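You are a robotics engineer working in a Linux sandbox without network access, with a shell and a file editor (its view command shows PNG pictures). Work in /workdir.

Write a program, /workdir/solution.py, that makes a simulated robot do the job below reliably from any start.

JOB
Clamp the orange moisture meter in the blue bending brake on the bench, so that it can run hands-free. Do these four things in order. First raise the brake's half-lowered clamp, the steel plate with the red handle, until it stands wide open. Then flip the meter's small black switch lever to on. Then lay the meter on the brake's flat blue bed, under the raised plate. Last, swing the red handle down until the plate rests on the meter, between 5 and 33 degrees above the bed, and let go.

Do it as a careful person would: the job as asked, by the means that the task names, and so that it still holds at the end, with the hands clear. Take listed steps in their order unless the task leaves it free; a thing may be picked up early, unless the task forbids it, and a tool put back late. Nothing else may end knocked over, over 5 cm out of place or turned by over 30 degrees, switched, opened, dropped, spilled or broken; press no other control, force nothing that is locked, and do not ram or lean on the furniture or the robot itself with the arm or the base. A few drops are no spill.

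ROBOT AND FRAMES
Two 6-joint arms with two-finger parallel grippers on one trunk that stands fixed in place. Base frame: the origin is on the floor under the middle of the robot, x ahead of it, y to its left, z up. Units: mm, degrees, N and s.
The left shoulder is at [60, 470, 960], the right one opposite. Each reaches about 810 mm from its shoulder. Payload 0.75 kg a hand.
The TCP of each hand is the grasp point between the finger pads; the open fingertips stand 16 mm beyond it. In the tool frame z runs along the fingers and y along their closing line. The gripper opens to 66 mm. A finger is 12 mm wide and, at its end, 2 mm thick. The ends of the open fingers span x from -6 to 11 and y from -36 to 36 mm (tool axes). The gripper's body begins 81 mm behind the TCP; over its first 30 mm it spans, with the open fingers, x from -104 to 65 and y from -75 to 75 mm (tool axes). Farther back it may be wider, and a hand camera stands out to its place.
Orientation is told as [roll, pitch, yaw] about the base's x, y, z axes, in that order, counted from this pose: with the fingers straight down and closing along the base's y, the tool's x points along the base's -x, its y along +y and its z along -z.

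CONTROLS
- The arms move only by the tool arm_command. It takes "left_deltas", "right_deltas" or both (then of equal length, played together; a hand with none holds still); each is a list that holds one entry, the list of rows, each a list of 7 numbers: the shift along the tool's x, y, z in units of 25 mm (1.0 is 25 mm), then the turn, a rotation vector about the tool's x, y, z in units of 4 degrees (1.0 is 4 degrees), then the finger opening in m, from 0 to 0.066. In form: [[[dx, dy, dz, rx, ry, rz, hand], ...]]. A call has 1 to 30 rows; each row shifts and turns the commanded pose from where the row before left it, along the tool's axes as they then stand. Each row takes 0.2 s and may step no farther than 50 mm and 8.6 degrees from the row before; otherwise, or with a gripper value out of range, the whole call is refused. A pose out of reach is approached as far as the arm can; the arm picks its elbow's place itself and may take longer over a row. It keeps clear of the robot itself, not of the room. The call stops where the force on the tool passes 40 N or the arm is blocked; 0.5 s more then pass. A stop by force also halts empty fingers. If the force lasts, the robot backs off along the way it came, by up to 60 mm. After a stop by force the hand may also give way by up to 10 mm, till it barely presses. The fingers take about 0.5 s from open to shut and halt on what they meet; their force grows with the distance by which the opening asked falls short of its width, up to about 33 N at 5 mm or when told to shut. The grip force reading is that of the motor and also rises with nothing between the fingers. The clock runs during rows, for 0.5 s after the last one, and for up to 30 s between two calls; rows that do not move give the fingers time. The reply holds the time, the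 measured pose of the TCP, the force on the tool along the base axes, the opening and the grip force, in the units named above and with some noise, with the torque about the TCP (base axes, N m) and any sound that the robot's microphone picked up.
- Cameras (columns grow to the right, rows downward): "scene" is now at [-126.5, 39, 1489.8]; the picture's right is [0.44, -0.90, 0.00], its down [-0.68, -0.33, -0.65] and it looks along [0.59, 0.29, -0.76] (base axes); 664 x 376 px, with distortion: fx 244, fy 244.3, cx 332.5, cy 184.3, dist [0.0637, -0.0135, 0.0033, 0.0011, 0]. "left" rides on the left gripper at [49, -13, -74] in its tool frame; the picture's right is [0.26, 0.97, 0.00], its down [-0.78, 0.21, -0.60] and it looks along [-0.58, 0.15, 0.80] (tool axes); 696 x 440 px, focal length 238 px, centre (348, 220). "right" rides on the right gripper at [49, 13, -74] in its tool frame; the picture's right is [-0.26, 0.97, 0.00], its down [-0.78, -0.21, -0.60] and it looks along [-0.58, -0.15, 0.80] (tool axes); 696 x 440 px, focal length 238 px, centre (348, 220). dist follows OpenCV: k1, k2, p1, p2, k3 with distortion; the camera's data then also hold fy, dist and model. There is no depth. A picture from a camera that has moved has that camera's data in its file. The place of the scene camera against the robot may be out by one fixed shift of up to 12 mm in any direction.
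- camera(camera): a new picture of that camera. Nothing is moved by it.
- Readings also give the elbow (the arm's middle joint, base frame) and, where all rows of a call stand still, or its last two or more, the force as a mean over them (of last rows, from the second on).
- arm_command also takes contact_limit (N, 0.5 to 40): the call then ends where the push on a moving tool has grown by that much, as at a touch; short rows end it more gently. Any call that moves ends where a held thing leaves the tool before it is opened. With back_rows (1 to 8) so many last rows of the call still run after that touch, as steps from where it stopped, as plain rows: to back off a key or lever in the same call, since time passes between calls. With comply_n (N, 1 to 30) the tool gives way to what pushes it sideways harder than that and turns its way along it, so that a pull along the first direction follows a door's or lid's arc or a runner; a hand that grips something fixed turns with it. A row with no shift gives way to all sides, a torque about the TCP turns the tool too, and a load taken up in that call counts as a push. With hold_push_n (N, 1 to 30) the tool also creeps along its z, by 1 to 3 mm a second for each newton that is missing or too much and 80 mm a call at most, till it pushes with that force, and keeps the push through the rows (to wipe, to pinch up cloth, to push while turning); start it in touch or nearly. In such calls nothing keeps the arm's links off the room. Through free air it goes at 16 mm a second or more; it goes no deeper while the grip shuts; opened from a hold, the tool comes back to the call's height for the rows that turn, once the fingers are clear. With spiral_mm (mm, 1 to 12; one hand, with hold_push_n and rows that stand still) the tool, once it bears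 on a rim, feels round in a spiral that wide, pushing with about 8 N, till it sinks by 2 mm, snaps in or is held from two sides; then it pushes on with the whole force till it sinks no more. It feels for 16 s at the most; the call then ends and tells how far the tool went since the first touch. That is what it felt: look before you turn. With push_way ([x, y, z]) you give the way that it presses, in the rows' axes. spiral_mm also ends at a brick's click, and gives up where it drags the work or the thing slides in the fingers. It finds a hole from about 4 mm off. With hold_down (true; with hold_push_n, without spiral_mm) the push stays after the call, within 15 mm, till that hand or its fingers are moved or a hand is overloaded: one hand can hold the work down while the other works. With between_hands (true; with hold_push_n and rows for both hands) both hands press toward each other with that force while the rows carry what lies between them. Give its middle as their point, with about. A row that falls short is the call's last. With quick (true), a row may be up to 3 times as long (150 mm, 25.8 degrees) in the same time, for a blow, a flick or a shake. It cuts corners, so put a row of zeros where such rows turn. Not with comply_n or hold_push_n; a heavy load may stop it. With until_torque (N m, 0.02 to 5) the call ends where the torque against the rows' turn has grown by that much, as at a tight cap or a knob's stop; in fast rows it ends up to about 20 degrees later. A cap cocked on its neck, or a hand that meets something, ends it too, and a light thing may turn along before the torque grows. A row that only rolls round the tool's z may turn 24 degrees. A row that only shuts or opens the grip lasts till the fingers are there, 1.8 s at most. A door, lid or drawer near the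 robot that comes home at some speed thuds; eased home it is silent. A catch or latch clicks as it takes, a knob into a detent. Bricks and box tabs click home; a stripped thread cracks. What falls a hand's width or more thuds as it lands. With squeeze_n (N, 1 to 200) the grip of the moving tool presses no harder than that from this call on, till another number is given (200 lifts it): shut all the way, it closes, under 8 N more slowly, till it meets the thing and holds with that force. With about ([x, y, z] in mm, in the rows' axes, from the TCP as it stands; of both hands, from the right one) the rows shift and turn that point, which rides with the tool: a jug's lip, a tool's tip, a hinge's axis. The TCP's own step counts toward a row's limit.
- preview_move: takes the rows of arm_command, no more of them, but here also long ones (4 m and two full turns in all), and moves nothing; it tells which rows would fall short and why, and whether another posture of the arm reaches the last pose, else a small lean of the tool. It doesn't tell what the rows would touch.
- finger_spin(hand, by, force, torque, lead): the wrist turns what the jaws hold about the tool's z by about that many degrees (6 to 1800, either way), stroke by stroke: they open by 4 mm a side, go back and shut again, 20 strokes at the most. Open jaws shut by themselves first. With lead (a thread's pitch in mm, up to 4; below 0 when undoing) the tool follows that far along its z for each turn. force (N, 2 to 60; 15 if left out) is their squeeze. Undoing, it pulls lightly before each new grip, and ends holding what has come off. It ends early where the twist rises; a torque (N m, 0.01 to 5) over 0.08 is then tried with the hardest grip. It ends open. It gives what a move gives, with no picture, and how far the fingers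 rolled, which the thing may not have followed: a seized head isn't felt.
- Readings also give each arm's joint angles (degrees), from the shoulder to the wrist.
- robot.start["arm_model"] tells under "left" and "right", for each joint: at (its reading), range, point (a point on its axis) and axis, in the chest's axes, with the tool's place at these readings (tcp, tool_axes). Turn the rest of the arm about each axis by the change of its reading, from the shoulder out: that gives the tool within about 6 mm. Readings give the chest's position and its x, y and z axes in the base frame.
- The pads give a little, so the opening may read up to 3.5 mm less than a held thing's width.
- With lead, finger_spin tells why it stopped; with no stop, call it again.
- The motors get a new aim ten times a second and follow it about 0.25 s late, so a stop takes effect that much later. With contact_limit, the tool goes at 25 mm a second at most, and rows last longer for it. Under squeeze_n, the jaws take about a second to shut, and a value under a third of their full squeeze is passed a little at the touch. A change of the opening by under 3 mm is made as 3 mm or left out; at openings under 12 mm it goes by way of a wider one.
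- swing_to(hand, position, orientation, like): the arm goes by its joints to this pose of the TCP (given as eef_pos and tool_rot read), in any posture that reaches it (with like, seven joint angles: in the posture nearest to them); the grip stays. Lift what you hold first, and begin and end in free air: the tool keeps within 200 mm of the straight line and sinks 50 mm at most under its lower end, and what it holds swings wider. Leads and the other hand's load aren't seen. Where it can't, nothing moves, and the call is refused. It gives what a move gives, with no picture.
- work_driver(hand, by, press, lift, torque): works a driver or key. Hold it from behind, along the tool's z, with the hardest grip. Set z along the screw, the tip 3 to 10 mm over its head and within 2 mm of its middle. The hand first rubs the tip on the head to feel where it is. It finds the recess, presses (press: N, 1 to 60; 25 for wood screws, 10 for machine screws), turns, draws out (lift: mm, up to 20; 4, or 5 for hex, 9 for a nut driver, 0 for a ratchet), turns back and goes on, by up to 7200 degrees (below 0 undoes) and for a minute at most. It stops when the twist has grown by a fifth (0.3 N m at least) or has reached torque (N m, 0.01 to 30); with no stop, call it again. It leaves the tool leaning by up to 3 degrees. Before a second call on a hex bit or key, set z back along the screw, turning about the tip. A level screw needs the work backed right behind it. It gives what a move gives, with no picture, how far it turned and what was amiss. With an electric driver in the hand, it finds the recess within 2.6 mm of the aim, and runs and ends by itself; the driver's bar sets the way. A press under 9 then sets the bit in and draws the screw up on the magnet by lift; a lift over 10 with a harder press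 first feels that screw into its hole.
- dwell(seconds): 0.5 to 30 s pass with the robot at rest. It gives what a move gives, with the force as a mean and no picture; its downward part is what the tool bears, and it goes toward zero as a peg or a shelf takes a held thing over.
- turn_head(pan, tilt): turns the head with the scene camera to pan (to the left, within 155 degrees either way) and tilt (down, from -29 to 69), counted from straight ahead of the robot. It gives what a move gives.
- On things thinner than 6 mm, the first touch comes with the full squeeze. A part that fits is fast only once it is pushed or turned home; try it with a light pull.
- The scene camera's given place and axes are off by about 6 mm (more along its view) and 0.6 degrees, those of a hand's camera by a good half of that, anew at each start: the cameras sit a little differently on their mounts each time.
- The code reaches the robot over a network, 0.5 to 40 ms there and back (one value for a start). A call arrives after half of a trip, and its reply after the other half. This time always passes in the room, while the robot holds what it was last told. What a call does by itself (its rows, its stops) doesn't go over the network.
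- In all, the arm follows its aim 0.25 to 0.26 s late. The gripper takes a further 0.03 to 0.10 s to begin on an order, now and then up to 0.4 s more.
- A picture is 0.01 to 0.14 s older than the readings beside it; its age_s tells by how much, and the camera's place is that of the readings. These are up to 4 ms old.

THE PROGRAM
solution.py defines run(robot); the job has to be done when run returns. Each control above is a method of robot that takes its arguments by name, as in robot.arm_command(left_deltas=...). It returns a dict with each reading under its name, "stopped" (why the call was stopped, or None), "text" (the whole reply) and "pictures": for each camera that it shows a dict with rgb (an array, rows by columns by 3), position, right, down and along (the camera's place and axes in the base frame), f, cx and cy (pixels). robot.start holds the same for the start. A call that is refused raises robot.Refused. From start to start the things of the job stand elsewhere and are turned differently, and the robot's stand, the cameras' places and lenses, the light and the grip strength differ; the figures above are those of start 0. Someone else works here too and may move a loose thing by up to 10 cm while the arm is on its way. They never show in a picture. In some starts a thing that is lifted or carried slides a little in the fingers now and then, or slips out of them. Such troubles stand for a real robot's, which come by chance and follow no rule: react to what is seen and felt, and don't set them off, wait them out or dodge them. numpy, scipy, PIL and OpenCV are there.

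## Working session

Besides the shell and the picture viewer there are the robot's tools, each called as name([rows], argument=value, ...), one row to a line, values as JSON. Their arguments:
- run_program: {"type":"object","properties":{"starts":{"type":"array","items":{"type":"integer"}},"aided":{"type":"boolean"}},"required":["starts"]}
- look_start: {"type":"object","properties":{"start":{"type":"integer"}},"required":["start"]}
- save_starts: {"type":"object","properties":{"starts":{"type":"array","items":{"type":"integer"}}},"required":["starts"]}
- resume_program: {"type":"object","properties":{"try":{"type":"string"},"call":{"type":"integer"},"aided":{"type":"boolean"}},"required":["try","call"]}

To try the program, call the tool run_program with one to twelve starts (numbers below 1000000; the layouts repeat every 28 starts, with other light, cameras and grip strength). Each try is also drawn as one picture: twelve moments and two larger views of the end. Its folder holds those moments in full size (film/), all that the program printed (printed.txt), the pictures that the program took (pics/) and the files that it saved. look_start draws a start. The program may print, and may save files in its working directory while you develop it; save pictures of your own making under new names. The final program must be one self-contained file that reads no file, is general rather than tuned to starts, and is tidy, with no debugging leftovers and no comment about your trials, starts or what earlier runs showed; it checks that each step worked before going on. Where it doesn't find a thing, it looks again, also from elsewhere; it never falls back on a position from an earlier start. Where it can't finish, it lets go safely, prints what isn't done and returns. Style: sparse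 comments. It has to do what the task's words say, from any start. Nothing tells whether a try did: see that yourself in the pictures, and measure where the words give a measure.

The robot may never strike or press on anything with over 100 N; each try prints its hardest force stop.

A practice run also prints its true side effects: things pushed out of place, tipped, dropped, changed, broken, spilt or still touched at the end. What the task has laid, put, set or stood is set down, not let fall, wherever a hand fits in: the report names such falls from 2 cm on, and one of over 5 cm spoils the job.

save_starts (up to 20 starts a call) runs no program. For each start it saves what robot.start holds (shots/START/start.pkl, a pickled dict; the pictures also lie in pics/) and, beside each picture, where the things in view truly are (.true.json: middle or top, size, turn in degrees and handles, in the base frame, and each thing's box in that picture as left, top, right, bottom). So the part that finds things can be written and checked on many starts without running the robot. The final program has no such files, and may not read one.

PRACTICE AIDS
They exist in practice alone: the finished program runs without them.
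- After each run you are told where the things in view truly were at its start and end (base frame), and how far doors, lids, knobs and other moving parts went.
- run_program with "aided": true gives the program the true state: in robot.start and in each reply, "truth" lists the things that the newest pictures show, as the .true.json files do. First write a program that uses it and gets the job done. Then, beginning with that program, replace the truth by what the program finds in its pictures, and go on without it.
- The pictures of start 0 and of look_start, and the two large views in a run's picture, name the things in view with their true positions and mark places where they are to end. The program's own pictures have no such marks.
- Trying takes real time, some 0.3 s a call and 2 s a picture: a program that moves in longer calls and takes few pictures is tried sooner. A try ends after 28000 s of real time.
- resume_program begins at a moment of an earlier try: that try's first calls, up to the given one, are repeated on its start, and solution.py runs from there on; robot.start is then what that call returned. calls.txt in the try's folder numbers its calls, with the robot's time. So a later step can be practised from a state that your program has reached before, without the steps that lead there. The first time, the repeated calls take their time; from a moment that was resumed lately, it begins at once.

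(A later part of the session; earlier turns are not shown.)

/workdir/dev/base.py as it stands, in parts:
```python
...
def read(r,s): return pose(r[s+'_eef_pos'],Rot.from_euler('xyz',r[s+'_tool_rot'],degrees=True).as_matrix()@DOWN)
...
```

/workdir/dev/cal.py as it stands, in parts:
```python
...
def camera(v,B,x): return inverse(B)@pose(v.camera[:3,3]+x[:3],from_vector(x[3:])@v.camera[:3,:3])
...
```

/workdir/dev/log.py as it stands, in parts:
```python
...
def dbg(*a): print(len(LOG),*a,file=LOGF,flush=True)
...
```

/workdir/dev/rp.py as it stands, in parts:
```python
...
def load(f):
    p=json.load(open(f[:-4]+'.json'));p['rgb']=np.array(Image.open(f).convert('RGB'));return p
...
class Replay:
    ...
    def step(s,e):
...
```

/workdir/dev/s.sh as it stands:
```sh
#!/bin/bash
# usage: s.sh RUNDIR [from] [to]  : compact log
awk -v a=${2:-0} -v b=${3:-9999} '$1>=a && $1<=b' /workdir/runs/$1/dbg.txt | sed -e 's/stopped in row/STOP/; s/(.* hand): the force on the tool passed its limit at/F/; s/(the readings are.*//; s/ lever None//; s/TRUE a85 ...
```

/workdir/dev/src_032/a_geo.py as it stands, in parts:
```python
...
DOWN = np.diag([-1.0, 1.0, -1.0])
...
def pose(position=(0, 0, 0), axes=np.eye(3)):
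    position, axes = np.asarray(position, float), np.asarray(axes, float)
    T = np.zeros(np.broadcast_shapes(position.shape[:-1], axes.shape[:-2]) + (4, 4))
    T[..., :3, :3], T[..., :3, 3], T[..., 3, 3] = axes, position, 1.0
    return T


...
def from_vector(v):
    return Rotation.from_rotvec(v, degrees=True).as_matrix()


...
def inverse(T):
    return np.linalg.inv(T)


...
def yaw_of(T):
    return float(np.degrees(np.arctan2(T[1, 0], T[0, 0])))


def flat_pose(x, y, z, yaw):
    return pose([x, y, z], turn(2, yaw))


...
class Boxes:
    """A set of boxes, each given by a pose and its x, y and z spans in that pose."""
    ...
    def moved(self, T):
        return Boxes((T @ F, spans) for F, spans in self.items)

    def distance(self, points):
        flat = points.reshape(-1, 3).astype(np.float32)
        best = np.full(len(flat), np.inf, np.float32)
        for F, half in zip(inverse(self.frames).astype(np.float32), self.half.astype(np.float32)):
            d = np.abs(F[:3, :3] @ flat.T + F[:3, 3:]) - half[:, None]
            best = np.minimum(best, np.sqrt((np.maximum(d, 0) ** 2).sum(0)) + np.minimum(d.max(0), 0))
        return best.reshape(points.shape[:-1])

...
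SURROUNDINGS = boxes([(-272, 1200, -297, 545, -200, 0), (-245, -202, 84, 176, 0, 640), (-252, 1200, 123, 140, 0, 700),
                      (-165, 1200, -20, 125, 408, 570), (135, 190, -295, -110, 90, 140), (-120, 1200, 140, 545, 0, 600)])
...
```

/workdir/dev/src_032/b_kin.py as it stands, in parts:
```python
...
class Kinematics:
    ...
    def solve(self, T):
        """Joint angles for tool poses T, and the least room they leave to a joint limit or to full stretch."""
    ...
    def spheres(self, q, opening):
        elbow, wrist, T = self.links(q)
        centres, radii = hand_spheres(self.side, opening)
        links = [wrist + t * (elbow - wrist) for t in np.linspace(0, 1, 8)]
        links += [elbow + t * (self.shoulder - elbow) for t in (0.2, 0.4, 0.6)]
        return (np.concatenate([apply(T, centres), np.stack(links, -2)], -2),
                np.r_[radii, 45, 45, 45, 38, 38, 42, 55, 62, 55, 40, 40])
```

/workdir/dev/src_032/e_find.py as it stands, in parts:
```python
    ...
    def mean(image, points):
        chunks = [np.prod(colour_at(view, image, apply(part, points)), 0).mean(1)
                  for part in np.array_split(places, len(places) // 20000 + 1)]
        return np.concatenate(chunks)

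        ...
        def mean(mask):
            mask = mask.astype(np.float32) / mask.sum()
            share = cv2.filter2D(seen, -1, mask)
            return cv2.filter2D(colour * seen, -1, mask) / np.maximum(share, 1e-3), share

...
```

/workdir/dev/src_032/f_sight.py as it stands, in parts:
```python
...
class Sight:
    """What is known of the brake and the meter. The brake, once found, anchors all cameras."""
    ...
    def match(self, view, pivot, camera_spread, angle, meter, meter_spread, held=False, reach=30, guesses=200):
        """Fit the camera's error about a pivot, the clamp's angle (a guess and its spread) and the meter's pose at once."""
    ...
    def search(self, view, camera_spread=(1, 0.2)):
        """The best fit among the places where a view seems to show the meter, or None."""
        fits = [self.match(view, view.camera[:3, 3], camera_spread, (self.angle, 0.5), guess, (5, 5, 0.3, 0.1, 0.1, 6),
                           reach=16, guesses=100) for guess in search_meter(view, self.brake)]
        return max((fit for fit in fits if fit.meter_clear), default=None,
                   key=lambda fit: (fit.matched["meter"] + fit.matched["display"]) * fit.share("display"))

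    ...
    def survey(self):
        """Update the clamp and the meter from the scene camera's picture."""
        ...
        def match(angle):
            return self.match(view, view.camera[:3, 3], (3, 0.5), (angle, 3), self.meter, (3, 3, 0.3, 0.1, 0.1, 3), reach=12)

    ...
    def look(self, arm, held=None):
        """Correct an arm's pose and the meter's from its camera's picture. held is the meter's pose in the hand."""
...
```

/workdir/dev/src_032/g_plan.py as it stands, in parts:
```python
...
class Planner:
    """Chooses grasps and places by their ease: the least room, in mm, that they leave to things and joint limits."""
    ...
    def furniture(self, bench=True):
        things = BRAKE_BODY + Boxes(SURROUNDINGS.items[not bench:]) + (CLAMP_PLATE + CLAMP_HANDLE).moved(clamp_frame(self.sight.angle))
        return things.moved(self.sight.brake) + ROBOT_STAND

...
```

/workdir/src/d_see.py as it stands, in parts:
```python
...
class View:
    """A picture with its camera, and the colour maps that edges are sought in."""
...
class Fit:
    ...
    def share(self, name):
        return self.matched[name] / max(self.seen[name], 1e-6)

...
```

run_program(starts=[218,213,222], aided=true)

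```text
start 218: the program ran to its end; ended at 315 s after 168 calls; force stops 0; side effects: none; picture: runs/035_start218/film.png
truly, at the start (base frame, mm): flashing brake clamp middle [570.0, 120.0, 1035.0], turned to 35.0 degrees (shut 0.0, open 85.0); moisture meter power switch middle [409.0, -69.0, 904.0], turned to -0.0 degrees (shut 0.0, open 50.0); moisture meter middle [444.0, -48.0, 874.0], turned -58.0 degrees; flashing brake bed top [570.0, 55.0, 960.0], turned 0.0 degrees; emergency light cord middle [565.0, 363.0, 1117.0]; duct fan wheel middle [577.0, 570.0, 960.0], turned to -0.0 degrees (shut 0.0, open 360.0); anchors tilt bin middle [488.0, 217.0, 1321.0], turned to -0.0 degrees (shut 0.0, open 42.0); duct fan power switch middle [580.0, 686.0, 907.0], turned to -0.0 degrees (shut 0.0, open 50.0); barb tees tilt bin middle [612.0, 217.0, 1321.0], turned to -0.0 degrees (shut 0.0, open 42.0)
truly, at the end (base frame, mm): flashing brake clamp middle [570.0, 106.0, 1010.0], turned to 15.7 degrees (shut 0.0, open 85.0); moisture meter power switch middle [503.0, 26.0, 1004.0], turned to 50.0 degrees (shut 0.0, open 50.0); moisture meter middle [527.0, 40.0, 974.0], turned -60.0 degrees; flashing brake bed top [570.0, 55.0, 960.0], turned 0.0 degrees; anchors tilt bin middle [488.0, 217.0, 1321.0], turned to -0.0 degrees (shut 0.0, open 42.0)
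truly, parts that move: flashing brake clamp turns from 0 (shut) to 85 (open) degrees: 35 at the start, 15.7 to 85 on the way, 15.7 at the end; moisture meter power switch turns from 0 (shut) to 50 (open) degrees: -0 at the start, -0 to 50 on the way, 50 at the end; duct fan wheel turns from 0 (shut) to 360 (open) degrees: -0 at the start, -0 to -0 on the way, -0 at the end; anchors tilt bin turns from 0 (shut) to 42 (open) degrees: -0 at the start, -0 to -0 on the way, -0 at the end; duct fan power switch turns from 0 (shut) to 50 (open) degrees: -0 at the start, -0 to -0 on the way, -0 at the end; barb tees tilt bin turns from 0 (shut) to 42 (open) degrees: -0 at the start, -0 to -0 on the way, -0 at the end; flashing brake apron lever turns from 0 (shut) to 92 (open) degrees: -0 at the start, -0 to -0 on the way, -0 at the end; clamps tilt bin turns from 0 (shut) to 42 (open) degrees: -0 at the start, -0 to -0 on the way, -0 at the end
Done: the meter is on, and the plate rests on it at 15 degrees.

start 213: the program ran to its end; ended at 353 s after 191 calls; force stops 1, the hardest at 63 N; side effects: none; picture: runs/035_start213/film.png
truly, at the start (base frame, mm): flashing brake clamp middle [570.0, 170.0, 1035.0], turned to 35.0 degrees (shut 0.0, open 85.0); moisture meter power switch middle [366.0, 31.0, 904.0], turned to -0.0 degrees (shut 0.0, open 50.0); moisture meter middle [359.0, 71.0, 874.0], turned 11.0 degrees; flashing brake bed top [570.0, 105.0, 960.0], turned 0.0 degrees; emergency light cord middle [565.0, 413.0, 1117.0]; anchors tilt bin middle [487.0, 267.0, 1321.0], turned to -0.0 degrees (shut 0.0, open 42.0); duct fan wheel middle [577.0, 620.0, 960.0], turned to -0.0 degrees (shut 0.0, open 360.0); barb tees tilt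 bin middle [612.0, 267.0, 1321.0], turned to -0.0 degrees (shut 0.0, open 42.0)
truly, at the end (base frame, mm): flashing brake clamp middle [570.0, 157.0, 1013.0], turned to 17.7 degrees (shut 0.0, open 85.0); moisture meter power switch middle [501.0, 86.0, 1004.0], turned to 50.0 degrees (shut 0.0, open 50.0); moisture meter middle [525.0, 100.0, 974.0], turned -60.0 degrees; flashing brake bed top [570.0, 105.0, 960.0], turned 0.0 degrees; anchors tilt bin middle [487.0, 267.0, 1321.0], turned to -0.0 degrees (shut 0.0, open 42.0)
truly, parts that move: flashing brake clamp turns from 0 (shut) to 85 (open) degrees: 35 at the start, 17.7 to 85 on the way, 17.7 at the end; moisture meter power switch turns from 0 (shut) to 50 (open) degrees: -0 at the start, -0 to 50 on the way, 50 at the end; anchors tilt bin turns from 0 (shut) to 42 (open) degrees: -0 at the start, -0 to -0 on the way, -0 at the end; duct fan wheel turns from 0 (shut) to 360 (open) degrees: -0 at the start, -0 to -0 on the way, -0 at the end; barb tees tilt bin turns from 0 (shut) to 42 (open) degrees: -0 at the start, -0 to -0 on the way, -0 at the end; flashing brake apron lever turns from 0 (shut) to 92 (open) degrees: -0 at the start, -0 to -0 on the way, -0 at the end; clamps tilt bin turns from 0 (shut) to 42 (open) degrees: -0 at the start, -0 to -0 on the way, -0 at the end; flashing strip leg turns from 0 (shut) to 110 (open) degrees: 0 at the start, 0 to 0 on the way, 0 at the end
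Trying again: the meter isn't where it was.
Done: the meter is on, and the plate rests on it at 17 degrees.

start 222: the program ran to its end; ended at 214 s after 114 calls; force stops 0; side effects: none; picture: runs/035_start222/film.png
truly, at the start (base frame, mm): flashing brake clamp middle [570.0, 120.0, 1035.0], turned to 35.0 degrees (shut 0.0, open 85.0); moisture meter power switch middle [349.0, 29.0, 904.0], turned to -0.0 degrees (shut 0.0, open 50.0); moisture meter middle [351.0, 69.0, 874.0], turned -3.0 degrees; flashing brake bed top [570.0, 55.0, 960.0], turned 0.0 degrees; emergency light cord middle [565.0, 363.0, 1117.0]; duct fan wheel middle [577.0, 570.0, 960.0], turned to -0.0 degrees (shut 0.0, open 360.0); anchors tilt bin middle [488.0, 217.0, 1321.0], turned to -0.0 degrees (shut 0.0, open 42.0); barb tees tilt bin middle [612.0, 217.0, 1321.0], turned to -0.0 degrees (shut 0.0, open 42.0)
truly, at the end (base frame, mm): flashing brake clamp middle [570.0, 107.0, 1015.0], turned to 19.0 degrees (shut 0.0, open 85.0); moisture meter power switch middle [512.0, 19.0, 1004.0], turned to 49.9 degrees (shut 0.0, open 50.0); moisture meter middle [524.0, 45.0, 974.0], turned -26.0 degrees; flashing brake bed top [570.0, 55.0, 960.0], turned 0.0 degrees; anchors tilt bin middle [488.0, 217.0, 1321.0], turned to -0.0 degrees (shut 0.0, open 42.0)
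truly, parts that move: flashing brake clamp turns from 0 (shut) to 85 (open) degrees: 35 at the start, 19 to 85 on the way, 19 at the end; moisture meter power switch turns from 0 (shut) to 50 (open) degrees: -0 at the start, -0 to 49.9 on the way, 49.9 at the end; duct fan wheel turns from 0 (shut) to 360 (open) degrees: -0 at the start, -0 to -0 on the way, -0 at the end; anchors tilt bin turns from 0 (shut) to 42 (open) degrees: -0 at the start, -0 to -0 on the way, -0 at the end; barb tees tilt bin turns from 0 (shut) to 42 (open) degrees: -0 at the start, -0 to -0 on the way, -0 at the end; flashing brake apron lever turns from 0 (shut) to 92 (open) degrees: -0 at the start, -0 to -0 on the way, -0 at the end; clamps tilt bin turns from 0 (shut) to 42 (open) degrees: -0 at the start, -0 to -0 on the way, -0 at the end; flashing strip leg turns from 0 (shut) to 110 (open) degrees: 0 at the start, 0 to 0 on the way, 0 at the end
Done: the meter is on, and the plate rests on it at 19 degrees.
```

```bash
cd /workdir && n=$(grep -m1 'stopped in row' runs/035_start213/dbg.txt | awk '{print $1}'); dev/s.sh 035_start213 $((n-12)) $((n+8)); grep 'stopped in row' runs/035_start213/dbg.txt
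```

```text
2 SURVEY True be 54/0.77 br 206/0.72 cl 103/0.65 me 27/0.65 di 11/0.69 a34.8 (-208.8,-170.8,0.0|10.3) TRUE a35.0 TRUE (-209.8,-170.4,0.0|11.0) tilt0 sw-25
2 == swing 85.0
3 l n 17 t 6.5 at [ 196.2 403.2 1150. ] F [ 6 -4 12] o 66.0 
4 r n 12 t 9.4 at [ 198. -404.3 1151.7] F [ 6 0 11] o 66.0 
5 l n 30 t 15.2 at [ 294.6 285.2 1059.2] F [-9 -3 4] o 65.1 STOP 26 F 63 N (the reading stopped in row 26 (left hand)=the force on the tool passed its limit at 63 N 
6 l n 11 t 17.9 at [ 413. 177.8 1080.3] F [-6 13 -1] o 65.7 
7 CLOOK l [18.5 24. 4. 5.7 1.1 0.1] be 41/0.77 br 346/0.75 cl 231/0.64 me 32/0.70 di 18/0.92 a35.1 TRUE a35.0 TRUE (-209.8,-170.4,0.0|11.0) tilt0 sw-25
8 l n 5 t 19.9 at [ 453.4 191.6 1066.7] F [-9 12 0] o 65.7 
9 CLOOK l [ 0.4 -0.1 -1. -0.3 -0.2 -0.1] be 41/0.84 br 352/0.73 cl 235/0.60 me 11/0.89 di 2/0.88 a34.9 TRUE a35.0 TRUE (-209.8,-170.4,0.0|11.0) tilt0 sw-25
10 l n 3 t 21.5 at [ 468.7 196.2 1061.9] F [-9 12 0] o 65.7 
11 l n 5 t 23.2 at [ 469.4 195.5 1061.9] F [-7 10 0] o 43.8 
12 l n 5 t 24.7 at [ 493.5 203.9 1056.2] F [-10 12 0] o 43.8 
13 l n 5 t 26.4 at [ 493.5 204.4 1055.3] F [-11 10 0] o 12.3 
5   l n 30 t 15.2 at [ 294.6  285.2 1059.2] F [-9 -3  4] o 65.1 stopped in row 26 (left hand): the force on the tool passed its limit at 63 N (the reading stopped in row 26 (left hand)=the force on the tool passed its limit at 63 N (the readings are from after the stop); the commanded pose is now the measured one
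```

```bash
cd /workdir && cat runs/033_start218/pics/046_right.json; cat dev/rp.py; dev/s.sh 035_start218 0 45
```

```text
{"position": [399.6, -61.3, 1056.4], "right": [0.8028, 0.4223, 0.421], "down": [0.2234, -0.8675, 0.4443], "along": [0.5529, -0.2627, -0.7908], "f": 238.1, "cx": 348.0, "cy": 220.0, "age_s": 0.026}"""Replays the looks of recorded runs with the present Sight."""
import sys,os,glob,json,pickle,re,copy,time
os.environ['OMP_NUM_THREADS']=os.environ['OPENBLAS_NUM_THREADS']='1'
from PIL import Image
SRC=os.environ.get('SRC','/workdir/src')
exec(''.join(open(f).read() for f in sorted(glob.glob(SRC+'/[a-z]_*.py'))))
cv2.setNumThreads(1)
np.set_printoptions(precision=1,suppress=True,linewidth=200)
START=pickle.load(open('/workdir/shots/0/start.pkl','rb'))
def load(f):
    p=json.load(open(f[:-4]+'.json'));p['rgb']=np.array(Image.open(f).convert('RGB'));return p
class Fake:
    def __init__(s): s.start=dict(START)
def events(run):
    d=f'/workdir/runs/{run}';LOG=pickle.load(open(d+'/log.pkl','rb'))
    cams=[i+1 for i,x in enumerate(LOG) if x[0]=='camera']
    files=sorted((f for f in glob.glob(d+'/pics/*.png') if not os.path.basename(f).startswith('000')),key=lambda f:int(os.path.basename(f).split('_')[0]))
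    assert len(cams)==len(files)
    ev=[];state=dict(START);done=0
    for ln in open(d+'/dbg.txt'):
        w=ln.split();i=int(w[0])
        if w[1] not in('LOOK','CLOOK','SURVEY','=='): continue
        for x in LOG[done:i]: state.update(x[2])
        done=i
        if w[1]=='==':
            ev.append(dict(i=i,kind=w[2]));continue
        a=float(re.search(r' a(-?[\d.]+)',ln).group(1))
        ev.append(dict(i=i,kind=w[1],side=LOG[i-1][1]['camera'],held=w[3]=='held',state=dict(state),file=files[cams.index(i)],angle=a,
                       T={t['name']:t for t in LOG[i-1][2].get('truth') or []},line=ln))
    return d,files,ev
def true_meter(T):
    m=T.get('moisture meter')
    return None if m is None else flat_pose(*m['centre'][:2],m['centre'][2]-14,m['yaw'])@pose([0,-6.5,0])
class Replay:
    def __init__(s,run):
        s.run=run;s.d,files,s.ev=events(run);s.rig=Rig(Fake());s.sight=Sight(s.rig);s.rig.picture=lambda c:load(s.file);s.held=None
        for side,arm in s.rig.arms.items():
            e=next((e for e in s.ev if e.get('side')==side),None);p=load(f'{s.d}/pics/000_{side}.png')
            if e:
                s.rig.state=dict(e['state']);q=load(e['file']);p.update({k:q[k] for k in('position','right','down','along')})
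            s.sight.calibrate(arm,p)
        s.rig.state=dict(START);s.file=files[0];assert s.sight.find_brake(s.sight.scene_view())
        c=next(e['T']['flashing brake clamp'] for e in s.ev if 'flashing brake clamp' in e.get('T',{}))
        s.true_brake=pose(np.array(c['pivot'])-[0,0,121])
    def step(s,e):
        sight=s.sight
        if e['kind']=='let_go' and sight.meter is not None: sight.meter=sight.beneath(sight.meter);s.held=None
        if 'file' not in e: return
        s.rig.state,s.file=dict(e['state']),e['file']
        if e['kind']=='SURVEY': s.held=None;return sight.survey()
        arm=s.rig.arms[e['side']]
        if e['kind']=='CLOOK':
            if abs(sight.angle-e['angle'])>4: sight.angle=e['angle']
            return sight.look_at_clamp(arm,3)
        if not e['held']:
            if s.held is not None: sight.meter=sight.lay_flat(sight.meter)
            return sight.look(arm)
        if s.held is None: s.held=inverse(arm.pose)@sight.meter;s.held[1,3]=0
        fit=sight.look(arm,s.held)
        if fit.meter_clear: s.held=inverse(arm.pose)@sight.meter
        sight.meter=arm.pose@s.held
        return fit
    def error(s,e):
        t=true_meter(e['T'])
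        if t is None or s.sight.meter is None: return None
        a,b=inverse(s.sight.brake)@s.sight.meter,inverse(s.true_brake)@t
        return np.r_[a[:3,3]-b[:3,3],wrap(yaw_of(a)-yaw_of(b))]
RUNS=[os.path.basename(r) for p in('011','012','017','021','026') for r in sorted(glob.glob(f'/workdir/runs/{p}_*')) if not r.endswith('012_start42')]
2 SURVEY True be 46/0.60 br 178/0.66 cl 90/0.64 me 19/0.66 di 9/0.71 a34.2 (-131.4,-236.6,0.0|-57.9) TRUE a35.0 TRUE (-131.5,-236.4,0.0|-58.0) tilt0 sw-25
2 == swing 85.0
3 l n 13 t 5.8 at [ 196.8 405.8 1152.1] F [ 6 -3 10] o 66.0 
4 r n 12 t 8.8 at [ 197.5 -401.6 1152. ] F [ 6 0 12] o 66.0 
5 l n 30 t 15.4 at [ 362.1 163.1 1090.9] F [-4 8 0] o 66.0 
6 l n 7 t 17.3 at [ 400. 111.7 1075.9] F [0 0 5] o 66.0 
7 CLOOK l [ 3.1 2.1 6.2 -2.1 -1.9 -0.6] be 39/0.58 br 327/0.73 cl 267/0.60 me 52/0.64 di 24/0.76 a35.0 TRUE a35.0 TRUE (-131.5,-236.4,0.0|-58.0) tilt0 sw-25
8 l n 6 t 19.7 at [ 444.6 129.5 1064.5] F [-9 13 0] o 66.0 
9 l n 2 t 20.6 at [ 443.3 127.5 1063.8] F [-4 12 0] o 66.0 
10 CLOOK l [ 0.8 -0.9 -1.2 0. -0. -0.1] be 6/0.50 br 361/0.74 cl 247/0.56 me 23/0.67 di 21/0.83 a34.7 TRUE a35.0 TRUE (-131.5,-236.4,0.0|-58.0) tilt0 sw-25
11 l n 3 t 22.1 at [ 456.8 130.6 1062.3] F [-9 14 -1] o 66.0 
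12 l n 5 t 23.8 at [ 457.6 129.6 1062.9] F [-1 1 3] o 44.0 
13 l n 5 t 25.4 at [ 483. 138.4 1054.8] F [-10 13 -1] o 44.0 
14 l n 5 t 27.1 at [ 482.9 138.7 1053.2] F [-11 13 0] o 12.4 
15 l n 21 t 31.8 at [ 485.3 214.8 1066.7] F [ 21 -21 0] o 12.2 
16 l n 1 t 32.6 at [ 484.8 215.6 1066.4] F [ 23 -20 -2] o 12.0 
17 l n 1 t 33.4 at [ 484.9 215.6 1066.4] F [ 16 -12 -1] o 12.0 
18 l n 5 t 35.9 at [ 485.2 215.5 1066.2] F [ 1 -1 0] o 44.0 
19 l n 7 t 37.9 at [ 438. 197.6 1079.7] F [ 10 -14 -2] o 44.0 
20 l n 5 t 40.4 at [ 438. 197.8 1079.5] F [ 2 -3 0] o 66.0 
21 CLOOK l [ 0.2 -1.9 0.2 0.8 -0.5 1. ] be 0/0.00 br 352/0.66 cl 204/0.57 me 0/0.00 di 0/0.00 a83.6 TRUE (-131.5,-236.4,0.0|-58.0) tilt0 sw-25
22 l n 30 t 47.8 at [ 168.3 287.1 1169.2] F [ 6 -8 8] o 66.0 
23 l n 7 t 49.7 at [ 200.2 405.5 1157.7] F [ 8 -1 7] o 66.0 
24 SURVEY True be 45/0.60 br 181/0.69 cl 81/0.74 me 19/0.68 di 9/0.73 a84.9 (-130.8,-236.8,0.0|-57.7) TRUE (-131.5,-236.4,0.0|-58.0) tilt0 sw-25
24 == find_meter
25 SURVEY True be 45/0.61 br 181/0.68 cl 81/0.74 me 19/0.68 di 9/0.73 a85.0 (-130.8,-236.6,0.0|-57.8) TRUE (-131.5,-236.4,0.0|-58.0) tilt0 sw-25
25 == carry right g2 t20 c+1 (-200.0,-225.0,0.0|-135.0)
25 == take right g2 t20 c+1
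26 r n 26 t 62.6 at [427. -60. 949.6] F [-12 -16 -2] o 66.0 
27 LOOK r [ 6. 1.2 1.4 0. 0.5 -1.6] be 120/0.82 br 216/0.68 me 125/0.79 di 68/0.90 a85.0 (-132.0,-237.2,0.0|-57.9) tcp [ 5. -14. 90.7] t19 off TRUE (-131.5,-236.4,0.0|-58.0) tilt0 sw-25
28 r n 4 t 64.2 at [433.1 -54.9 927.9] F [ 0 -1 4] o 66.0 
29 r n 3 t 65.3 at [435.7 -50.6 906.7] F [ -9 -12 1] o 66.0 
30 LOOK r [-0.4 0.4 -0.3 -0.2 0. 0.2] be 92/0.83 br 154/0.60 me 163/0.74 di 97/0.92 a85.0 (-132.4,-237.4,0.0|-57.8) tcp [-1.1 -7. 46.1] t20 off TRUE (-131.5,-236.4,0.0|-58.0) tilt0 sw-25
31 r n 6 t 67.2 at [443.5 -47.9 878.8] F [-13 -14 1] o 66.0 
32 r n 5 t 68.9 at [445. -47.8 878.8] F [-14 -15 1] o 55.4 
33 LOOK r held [ 1. 1. -0.2 -0.8 0.2 -0. ] be 70/0.82 br 141/0.62 me 139/0.58 di 106/0.86 a85.0 (-129.9,-237.9,0.3|-58.2) tcp [ 0.2 2. 18.2] t20 off TRUE (-130.5,-237.4,0.0|-58.0) tilt0 sw-25
34 r n 13 t 72.2 at [420.6 -43.5 891.1] F [-11 -18 -4] o 55.4 
35 LOOK r held [-0.6 -1.2 0.6 1.1 -0.6 -0.4] be 67/0.75 br 207/0.71 me 139/0.57 di 104/0.85 a85.0 (-155.9,-234.4,13.1|-85.5) tcp [ 0.2 2. 18.4] t19 off TRUE (-155.5,-233.6,12.0|-85.0) tilt1 sw-25
36 r n 15 t 75.9 at [391.8 -39.4 893.5] F [-11 -20 -2] o 55.4 
37 LOOK r held [ 0.4 -0.6 0.8 0.1 -0.4 0. ] be 64/0.76 br 138/0.66 me 139/0.53 di 106/0.83 a85.0 (-183.5,-228.9,15.6|-116.6) tcp [ 0.2 2. 18.4] t20 off TRUE (-182.8,-227.2,15.0|-116.0) tilt1 sw-25
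38 r n 10 t 78.8 at [375.1 -36.3 893.8] F [-10 -20 -3] o 55.4 
39 LOOK r held [-0.4 0.2 0.1 -0.3 -0.1 0. ] be 65/0.72 br 90/0.59 me 139/0.55 di 106/0.84 a85.0 (-200.7,-224.7,15.3|-135.0) tcp [ 0.1 2. 18.5] t20 off TRUE (-199.6,-223.4,14.0|-135.0) tilt1 sw-25
39 == set_down (-200.0,-225.0,0.0|-135.0)
40 r n 4 t 80.3 at [376.4 -37.6 883.8] F [3 8 4] o 55.4 
41 LOOK r held [-1.1 -0.1 -0.7 -0.3 -0.5 0.1] be 65/0.72 br 72/0.64 me 139/0.53 di 106/0.85 a85.0 (-199.9,-226.3,4.3|-134.8) tcp [ 0.1 2. 18.5] t20 off TRUE (-197.6,-224.4,4.0|-135.0) tilt1 sw-25
42 r n 2 t 81.4 at [377.7 -37.6 878.7] F [0 2 3] o 55.4 
43 LOOK r held [-0. 0.2 0.3 -0.1 0.1 -0. ] be 64/0.84 br 69/0.63 me 139/0.53 di 106/0.85 a85.0 (-197.6,-225.9,0.3|-135.1) tcp [ 0.1 2. 18.5] t20 off TRUE (-195.6,-224.4,1.0|-135.0) tilt0 sw-25
43 == let_go
44 r n 1 t 82.3 at [377.8 -37.2 878.7] F [ 5 10 1] o 55.4 
45 r n 5 t 84.9 at [377.6 -37.5 878.8] F [ -5 -10 -1] o 66.0 
```

View /workdir/runs/035_start213/film.png

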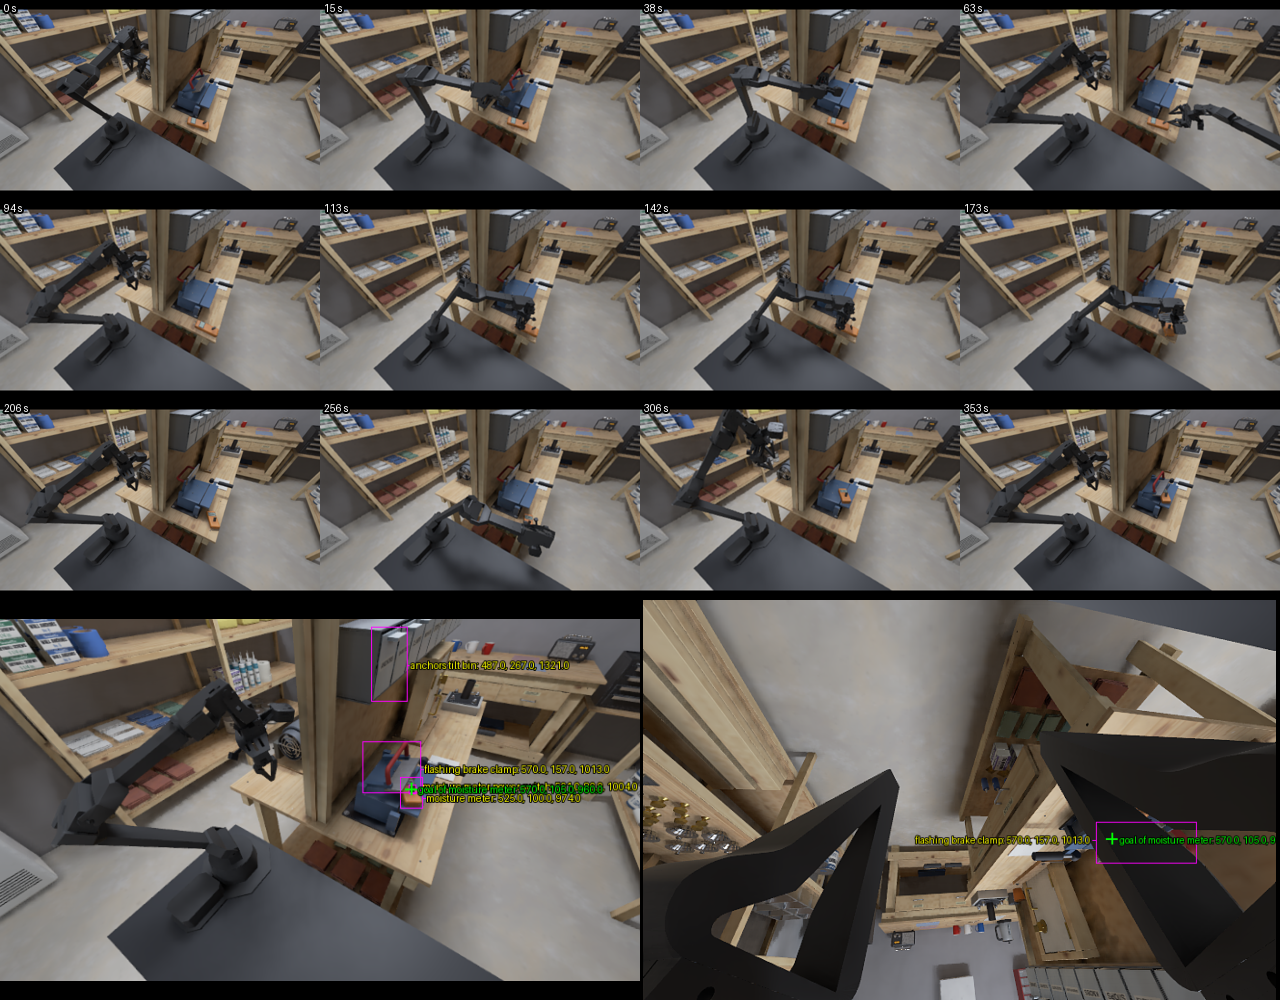

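```bash
cd /workdir && cat > dev/k1.py <<'E'
exec(open('/workdir/dev/rp.py').read())
rows=[]
for d in sorted(glob.glob('/workdir/runs/0[123]*/dbg.txt')):
    L=open(d).read().split('\n')
    for tag,key in(('CLOOK l','l'),('LOOK r','r')):
        l=next((l for l in L if re.match(r'\d+ '+tag,l)),None)
        if l:
            v=np.array(re.search(r'\[([^\]]*)\]',l).group(1).split(),float)
            rows.append((np.linalg.norm(v[:3]),key,v,d.split('/')[-2]))
for k in 'lr':
    r=sorted([x for x in rows if x[1]==k],key=lambda x:-x[0]);print(k,len(r),np.percentile([x[0] for x in r],[50,90,99]),np.mean([x[2] for x in r],0),np.std([x[2] for x in r],0))
    for x in r[:6]:print('  ',x)
R=Replay('035_start213');print(R.sight.brake[:3,3],yaw_of(R.sight.brake),R.true_brake[:3,3])
LOG=pickle.load(open(R.d+'/log.pkl','rb'))
plan=Planner(R.rig,R.sight);arm=R.rig.arms['left']
R.rig.state.update(LOG[3][2]);print(arm.q)
T=arm.read_pose;rows=LOG[4][1]['left_deltas'][0]
for i,r in enumerate(rows):
    T=T@pose(np.array(r[:3])*25,from_vector(np.array(r[3:6])*4));q=arm.solve(T)[0]
    c,rad=arm.spheres(q,66);th=plan.furniture();dd=th.distance(c)-rad
    true=Boxes(SURROUNDINGS.items).moved(R.true_brake).distance(c)-rad
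    print(i+1,T[:3,3],'clear %.0f sphere %d'%(dd.min(),dd.argmin()),c[dd.argmin()],'true-brake %.0f'%true.min())
print(LOG[4][2]['left_eef_pos'],LOG[4][2]['left_force'],LOG[4][2].get('heard'))
E
python3 dev/k1.py
```

```text
l 79 [11.8 22.3 27.4] [ 0.5  1.1  2.7 -0.2 -0.4 -0.3] [ 9.2 10.   5.1  2.7  1.6  2.1]
   (np.float64(30.56550343115585), 'l', array([18.5, 24. ,  4. ,  5.7,  1.1,  0.1]), '035_start213')
   (np.float64(26.515278614413994), 'l', array([-15.6, -20.3,   6.9,   4.1,  -0.8,  -4.9]), '028_start138')
   (np.float64(25.082862675540046), 'l', array([20.5, 14.3,  2.1, -0.2, -0.1,  4.4]), '018_start100')
   (np.float64(24.99659976876855), 'l', array([ 7.3, 22.7, -7.5, -1.6,  3.7,  2.9]), '026_start122')
   (np.float64(24.66819815065543), 'l', array([16.6, 16.4, -8. , -1.3,  3.7,  2.7]), '011_start38')
   (np.float64(24.48958962498147), 'l', array([ 10.2, -19.3,  11.1,   2.3,  -2.6,  -3.3]), '018_start105')
r 85 [12.2 18.2 24.8] [ 2.8 -0.9  2.7  0.2  0.1  0.1] [7.9 8.  3.6 1.3 1.6 2.2]
   (np.float64(24.862421442812042), 'r', array([  3.5, -24.2,  -4.5,  -0.8,   3.8,  -2.1]), '024_start6')
   (np.float64(24.77175811281872), 'r', array([23.2, -7.6,  4.2,  0.7, -1.1, -1. ]), '021_start117')
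   (np.float64(20.393136100168608), 'r', array([15. , 12.8,  5.2,  1.3,  1.6, -3.4]), '021_start116')
   (np.float64(19.89170681465017), 'r', array([-8.8, 12. , 13.2, -0.1,  2. , -1.9]), '026_start123')
   (np.float64(19.27018422330207), 'r', array([14.5, 12.5,  2.2, -0.6, -0.2, -0.9]), '027_start132')
   (np.float64(18.89682513016406), 'r', array([13.4,  0.8, 13.3,  2.6,  3.5,  0.9]), '021_start118')
[583.5 255.4 860.5] 0.5096379527903129 [570. 235. 860.]
[ 26.6 -45.8 110.1  -0.4  99.8   1.3]
1 [ 196.3  386.3 1151.7] clear 54 sphere 21 [ 236.7  368.6 1287. ] true-brake 41
2 [ 192.2  374.2 1149.8] clear 56 sphere 21 [ 236.2  355.6 1283.8] true-brake 42
3 [ 188.1  361.5 1148.2] clear 61 sphere 21 [ 235.1  342.1 1281.1] true-brake 44
4 [ 182.9  349.  1146.5] clear 65 sphere 21 [ 232.8  328.3 1278.2] true-brake 50
5 [ 176.6  336.7 1144.8] clear 71 sphere 21 [ 229.4  314.4 1275. ] true-brake 56
6 [ 169.3  324.8 1143. ] clear 79 sphere 21 [ 224.8  300.5 1271.7] true-brake 62
7 [ 163.2  315.1 1140.6] clear 87 sphere 21 [ 220.9  287.3 1267.7] true-brake 69
8 [ 170.3  316.4 1136.2] clear 85 sphere 21 [ 227.7  278.3 1260.7] true-brake 65
9 [ 176.2  316.5 1132.4] clear 85 sphere 21 [ 233.4  268.8 1253.7] true-brake 64
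10 [ 182.   316.2 1129.3] clear 86 sphere 21 [ 238.6  259.2 1246.7] true-brake 65
11 [ 187.4  315.4 1126.7] clear 85 sphere 15 [ 227.4  327.1 1228.6] true-brake 67
12 [ 192.6  314.  1124.8] clear 83 sphere 15 [ 230.9  317.7 1227.9] true-brake 68
13 [ 197.5  311.9 1123.4] clear 82 sphere 15 [ 233.7  307.8 1227.2] true-brake 66
14 [ 201.9  309.1 1122.5] clear 84 sphere 15 [ 235.7  297.1 1226.6] true-brake 66
15 [ 205.9  305.5 1122.2] clear 87 sphere 15 [ 236.8  285.7 1226. ] true-brake 68
16 [ 220.6  301.7 1107.1] clear 77 sphere 10 [ 244.4  308.  1163. ] true-brake 60
17 [ 240.2  297.9 1092.7] clear 62 sphere 10 [ 264.7  298.5 1148.6] true-brake 43
18 [ 249.5  296.  1085.7] clear 56 sphere 10 [ 274.2  293.4 1141.5] true-brake 36
19 [ 258.8  294.1 1078.8] clear 50 sphere 6 [ 288.5  312.8 1087.1] true-brake 31
20 [ 267.9  292.4 1072. ] clear 44 sphere 6 [ 298.8  308.8 1080.7] true-brake 24
21 [ 276.9  290.7 1065.2] clear 37 sphere 7 [ 305.6  310.3 1076.5] true-brake 17
22 [ 285.7  289.  1058.6] clear 34 sphere 7 [ 315.8  306.2 1070.2] true-brake 11
23 [ 294.4  287.4 1052. ] clear 33 sphere 7 [ 325.7  302.  1063.8] true-brake 13
24 [ 314.2  278.2 1050.2] clear 45 sphere 7 [ 346.5  288.2 1064. ] true-brake 26
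25 [ 336.2  263.5 1057. ] clear 57 sphere 1 [ 315.8  280.2 1031.7] true-brake 35
26 [ 355.2  249.8 1060.3] clear 62 sphere 1 [ 338.   270.5 1035.6] true-brake 44
27 [ 363.8  242.  1062.1] clear 68 sphere 1 [ 348.3  264.6 1037.9] true-brake 50
28 [ 372.4  234.1 1063.9] clear 74 sphere 6 [ 403.7  224.6 1079.1] true-brake 56
29 [ 380.   225.2 1065.6] clear 67 sphere 6 [ 410.4  213.4 1081. ] true-brake 63
30 [ 387.7  216.4 1067.3] clear 61 sphere 6 [ 417.   202.2 1082.8] true-brake 71
[294.6, 285.2, 1059.2] [-8.8, -2.7, 3.6] None
```

```bash
cd /workdir && cat > dev/k2.py <<'E'
exec(open('/workdir/dev/rp.py').read())
R=Replay('035_start218');sight=R.sight
nominal={}
for side,arm in R.rig.arms.items():
    e=next(e for e in R.ev if e.get('side')==side);R.rig.state=dict(e['state']);nominal[side]=inverse(arm.read_pose)@View(load(e['file'])).camera
for e in R.ev:
    if e['i']<=25: R.step(e)
parked=dict(R.rig.state)
_m=Sight.match
def match(self,*a,**k):
    f=_m(self,*a,**k);L=None if f.meter is None else inverse(self.brake)@f.meter
    print('     m',f.values[:6],' '.join('%s %d/%.2f'%(n[:2],f.seen[n],f.share(n)) for n in f.seen),'score %.1f sur %.1f'%(f.score,f.surprise),f.sound,f.meter_clear,None if L is None else (L[:3,3],round(yaw_of(L),1)));return f
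Sight.match=match
d='/workdir/runs/033_start218/pics/'
for f in sorted(os.listdir(d)):
    if not f.endswith('png') or int(f[:3])<30 or int(f[:3])>52: continue
    R.file=d+f;R.rig.state=dict(parked)
    if 'scene' in f: fit=sight.survey()
    else:
        arm=R.rig.arms['right'];T=View(load(R.file)).camera@inverse(nominal['right'])
        R.rig.state.update({'right_eef_pos':T[:3,3],'right_tool_rot':Rotation.from_matrix(T[:3,:3]@DOWN).as_euler('xyz',degrees=True),'right_joint angles':np.insert(arm.kin.solve(T)[0],2,0)})
        fit=sight.look(arm)
    L=inverse(sight.brake)@sight.meter;print(f,fit.meter_clear,L[:3,3],round(yaw_of(L),1))
print('true',inverse(R.true_brake)@flat_pose(507,-34,860,-58)@pose([0,-6.5,0]))
E
python3 dev/k2.py
```

```text
     m [-3.2 -0.4  3.6 -0.3 -0.2  0.3] be 45/0.61 br 180/0.68 cl 81/0.73 me 19/0.67 di 9/0.73 score 90.8 sur 1.8 False True (array([-130.4, -236.9,   -0. ]), -57.6)
     m [-0.3 -0.   0.3 -0.  -0.   0. ] be 45/0.60 br 180/0.68 cl 81/0.73 me 19/0.67 di 9/0.73 score 91.9 sur 0.5 False True (array([-130.4, -236.8,    0. ]), -57.8)
     m [-0.2 -0.   0.3 -0.   0.   0. ] be 40/0.59 br 180/0.69 cl 81/0.73 me 21/0.24 di 10/0.20 score 85.1 sur 1.1 False False (array([-178.8, -272.5,    0. ]), 132.8)
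     m [-0.3 -0.   0.3 -0.  -0.   0. ] be 42/0.59 br 180/0.68 cl 81/0.73 me 21/0.08 di 9/0.17 score 83.9 sur 1.0 False False (array([-166.6, -272. ,   -0. ]), -166.6)
030_scene.png True [-130.4 -236.8    0. ] -57.8
     m [-3.1 -0.1  3.3 -0.4 -0.2  0.3] be 46/0.60 br 181/0.69 cl 81/0.74 me 19/0.69 di 9/0.73 score 91.5 sur 1.7 False True (array([-130.4, -236.9,   -0. ]), -57.6)
     m [-0.3 -0.   0.3 -0.  -0.   0. ] be 45/0.60 br 181/0.69 cl 81/0.74 me 19/0.68 di 9/0.74 score 92.4 sur 0.8 False True (array([-130.7, -236.8,    0. ]), -57.7)
     m [-0.3  0.   0.3 -0.  -0.   0. ] be 40/0.58 br 181/0.69 cl 81/0.74 me 21/0.28 di 10/0.22 score 85.9 sur 1.0 False False (array([-180.9, -270.8,    0. ]), 126.9)
     m [-0.3 -0.   0.3 -0.  -0.   0. ] be 42/0.60 br 181/0.69 cl 81/0.74 me 21/0.10 di 9/0.15 score 84.9 sur 0.9 False False (array([-166. , -272.5,    0. ]), -167.4)
031_scene.png True [-130.7 -236.8    0. ] -57.7
     m [ 5.8  1.4  1.1 -0.   0.5 -1.7] be 108/0.84 br 222/0.71 cl 0/0.00 me 127/0.56 di 70/0.04 score 120.7 sur 8.2 False False (array([-126.8, -252. ,    0.1]), -58.4)
     m [ 5.8  1.4  1.1  0.   0.5 -1.7] be 118/0.84 br 222/0.70 cl 0/0.00 score 102.1 sur 0.3 True False None
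     m [ 0.  0. -0. -0.  0.  0.] be 118/0.84 br 222/0.70 cl 0/0.00 me 102/0.84 di 42/0.89 score 151.8 sur 0.4 True True (array([ -86.8, -227.4,    0.1]), -58.4)
     m [ 0.   0.  -0.1 -0.   0.  -0. ] be 108/0.84 br 222/0.71 cl 0/0.00 me 126/0.55 di 59/0.14 score 128.7 sur 2.1 False False (array([-127.2, -252.2,    0.4]), 121.6)
     m [-0. -0.  0.  0. -0. -0.] be 109/0.84 br 222/0.71 cl 0/0.00 me 105/0.04 di 46/0.07 score 102.3 sur 0.8 False False (array([-116.2, -265. ,   -0. ]), 179.3)
034_right.png True [ -86.8 -227.4    0. ] -58.4
     m [-2.8 -0.1  3.3 -0.3 -0.1  0.3] be 46/0.62 br 181/0.68 cl 81/0.74 me 16/0.42 di 7/0.04 score 85.3 sur 2.6 False False (array([ -84.3, -231.2,    0. ]), -58.0)
     m [-0.3 -0.   0.3 -0.  -0.   0. ] be 45/0.62 br 181/0.68 cl 81/0.75 me 15/0.46 di 5/0.59 score 87.1 sur 2.2 False True (array([ -71.5, -217. ,    0. ]), -47.4)
     m [-0.2  0.   0.3 -0.  -0.   0. ] be 43/0.62 br 181/0.68 cl 81/0.75 me 19/0.31 di 9/0.19 score 86.3 sur 1.1 False False (array([-119.7, -254.8,    0. ]), 122.6)
     m [-0.3 -0.   0.3 -0.1 -0.   0. ] be 42/0.62 br 181/0.68 cl 81/0.75 me 20/0.14 di 8/0.15 score 85.6 sur 0.2 False False (array([-107. , -260.3,    0. ]), 163.5)
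037_scene.png True [ -71.5 -217.     0. ] -47.4
     m [-1.8  3.1  0.4 -0.6  0.2  0.1] be 88/0.75 br 166/0.77 cl 0/0.00 me 96/0.65 di 48/0.84 score 110.8 sur 8.3 False True (array([ -69.1, -222.9,   -0.1]), -58.6)
     m [-0.1  3.3  0.2 -0.7  0.2  0.1] be 87/0.75 br 162/0.79 cl 0/0.00 score 77.4 sur 0.1 True False None
     m [-0.2 -0.1  0.1  0.   0.  -0. ] be 87/0.75 br 162/0.78 cl 0/0.00 me 96/0.65 di 48/0.83 score 118.4 sur 0.4 True True (array([ -67.7, -222.9,   -0.2]), -58.6)
     m [-0.  -0.   0.1  0.   0.  -0. ] be 76/0.75 br 162/0.79 cl 0/0.00 me 112/0.33 di 62/0.16 score 92.0 sur 0.7 False False (array([-113. , -250.9,   -0. ]), 122.2)
     m [-0.2  0.  -0.  -0.  -0.  -0. ] be 68/0.76 br 162/0.79 cl 0/0.00 me 90/0.06 di 45/0.07 score 74.9 sur 0.4 False False (array([ -93.5, -264.5,    0. ]), 152.2)
040_right.png True [ -67.7 -222.9    0. ] -58.6
     m [-2.8  0.   3.1 -0.3 -0.1  0.3] be 46/0.62 br 181/0.68 cl 81/0.74 me 14/0.65 di 5/0.68 score 88.7 sur 1.5 False True (array([ -66.9, -222.5,    0. ]), -58.2)
     m [-0.3 -0.   0.3 -0.   0.   0. ] be 46/0.62 br 181/0.68 cl 81/0.74 me 15/0.46 di 5/0.56 score 86.6 sur 2.1 False True (array([ -71.5, -217.1,    0. ]), -47.1)
     m [-0.2  0.   0.3 -0.  -0.   0. ] be 43/0.62 br 181/0.68 cl 81/0.74 me 19/0.29 di 9/0.19 score 86.1 sur 1.0 False False (array([-120.3, -254.4,    0. ]), 121.5)
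     m [-0.3 -0.   0.3 -0.  -0.   0. ] be 42/0.61 br 181/0.68 cl 81/0.74 me 20/0.14 di 8/0.16 score 85.2 sur 0.2 False False (array([-107. , -261.4,    0. ]), 163.3)
043_scene.png True [ -71.5 -217.1    0. ] -47.1
     m [-0.8 -0.3  0.1  0.   0.1  0. ] be 89/0.75 br 170/0.78 cl 0/0.00 me 95/0.64 di 47/0.84 score 111.8 sur 8.6 False True (array([ -68.2, -222.8,    0. ]), -58.5)
     m [-1.6 -0.4  0.1  0.   0.1 -0. ] be 89/0.75 br 172/0.77 cl 0/0.00 score 80.0 sur 0.1 True False None
     m [-0.   0.2 -0.3 -0.1 -0.1  0. ] be 89/0.75 br 172/0.78 cl 0/0.00 me 95/0.65 di 47/0.84 score 121.0 sur 0.2 True True (array([ -68.8, -222.9,    0. ]), -58.6)
     m [-0.   0.1 -0.1 -0.1 -0.   0. ] be 80/0.75 br 172/0.77 cl 0/0.00 me 110/0.33 di 61/0.17 score 95.3 sur 0.6 False False (array([-112.9, -249.9,    0. ]), 121.8)
     m [ 0.  0.  0. -0.  0.  0.] be 72/0.75 br 172/0.77 cl 0/0.00 me 95/0.05 di 44/0.07 score 77.8 sur 0.5 False False (array([-106.1, -260.8,   -0. ]), 165.1)
046_right.png True [ -68.8 -222.9    0. ] -58.6
     m [-3.   0.1  3.2 -0.3 -0.1  0.3] be 46/0.63 br 181/0.68 cl 81/0.75 me 14/0.64 di 5/0.68 score 89.2 sur 1.6 False True (array([ -67.5, -222.6,    0. ]), -58.4)
     m [-0.2  0.   0.3 -0.   0.   0. ] be 45/0.63 br 181/0.68 cl 81/0.74 me 15/0.45 di 5/0.57 score 87.3 sur 2.1 False True (array([ -71.5, -217.2,    0. ]), -47.3)
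     m [-0.2  0.   0.3 -0.  -0.   0. ] be 43/0.62 br 181/0.68 cl 81/0.75 me 19/0.30 di 9/0.19 score 86.6 sur 1.1 False False (array([-120. , -254.9,    0. ]), 122.5)
     m [-0.3  0.   0.3 -0.  -0.   0. ] be 42/0.61 br 181/0.68 cl 81/0.74 me 20/0.15 di 8/0.13 score 85.8 sur 0.1 False False (array([-107.3, -262. ,    0. ]), 163.2)
049_scene.png True [ -71.5 -217.2    0. ] -47.3
     m [ 0.7 -0.5 -0.   0.3  0.2  0.1] be 87/0.78 br 263/0.81 cl 0/0.00 me 95/0.65 di 48/0.84 score 145.3 sur 8.4 False True (array([ -68.6, -222.6,    0. ]), -58.5)
     m [ 0.9 -0.5  0.   0.3  0.2  0.1] be 88/0.77 br 263/0.81 cl 0/0.00 score 112.7 sur 0.1 True False None
     m [ 0.1  0.1 -0.1 -0.  -0.   0. ] be 88/0.77 br 263/0.81 cl 0/0.00 me 95/0.66 di 48/0.84 score 154.3 sur 0.3 True True (array([ -68.3, -222.6,    0. ]), -58.5)
     m [ 0.1  0.  -0.1 -0.  -0.   0. ] be 77/0.78 br 263/0.82 cl 0/0.00 me 111/0.33 di 62/0.16 score 127.9 sur 0.8 False False (array([-114.2, -251.1,    0.1]), 122.4)
     m [ 0.1  0.  -0.  -0.  -0.   0. ] be 71/0.77 br 263/0.81 cl 0/0.00 me 97/0.04 di 47/0.07 score 110.3 sur 0.4 False False (array([-105.1, -261. ,   -0. ]), 166.3)
052_right.png True [ -68.3 -222.6    0. ] -58.5
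true [[   0.5    0.8    0.   -68.5]
 [  -0.8    0.5    0.  -222.4]
 [   0.     0.     1.     0. ]
 [   0.     0.     0.     1. ]]
```

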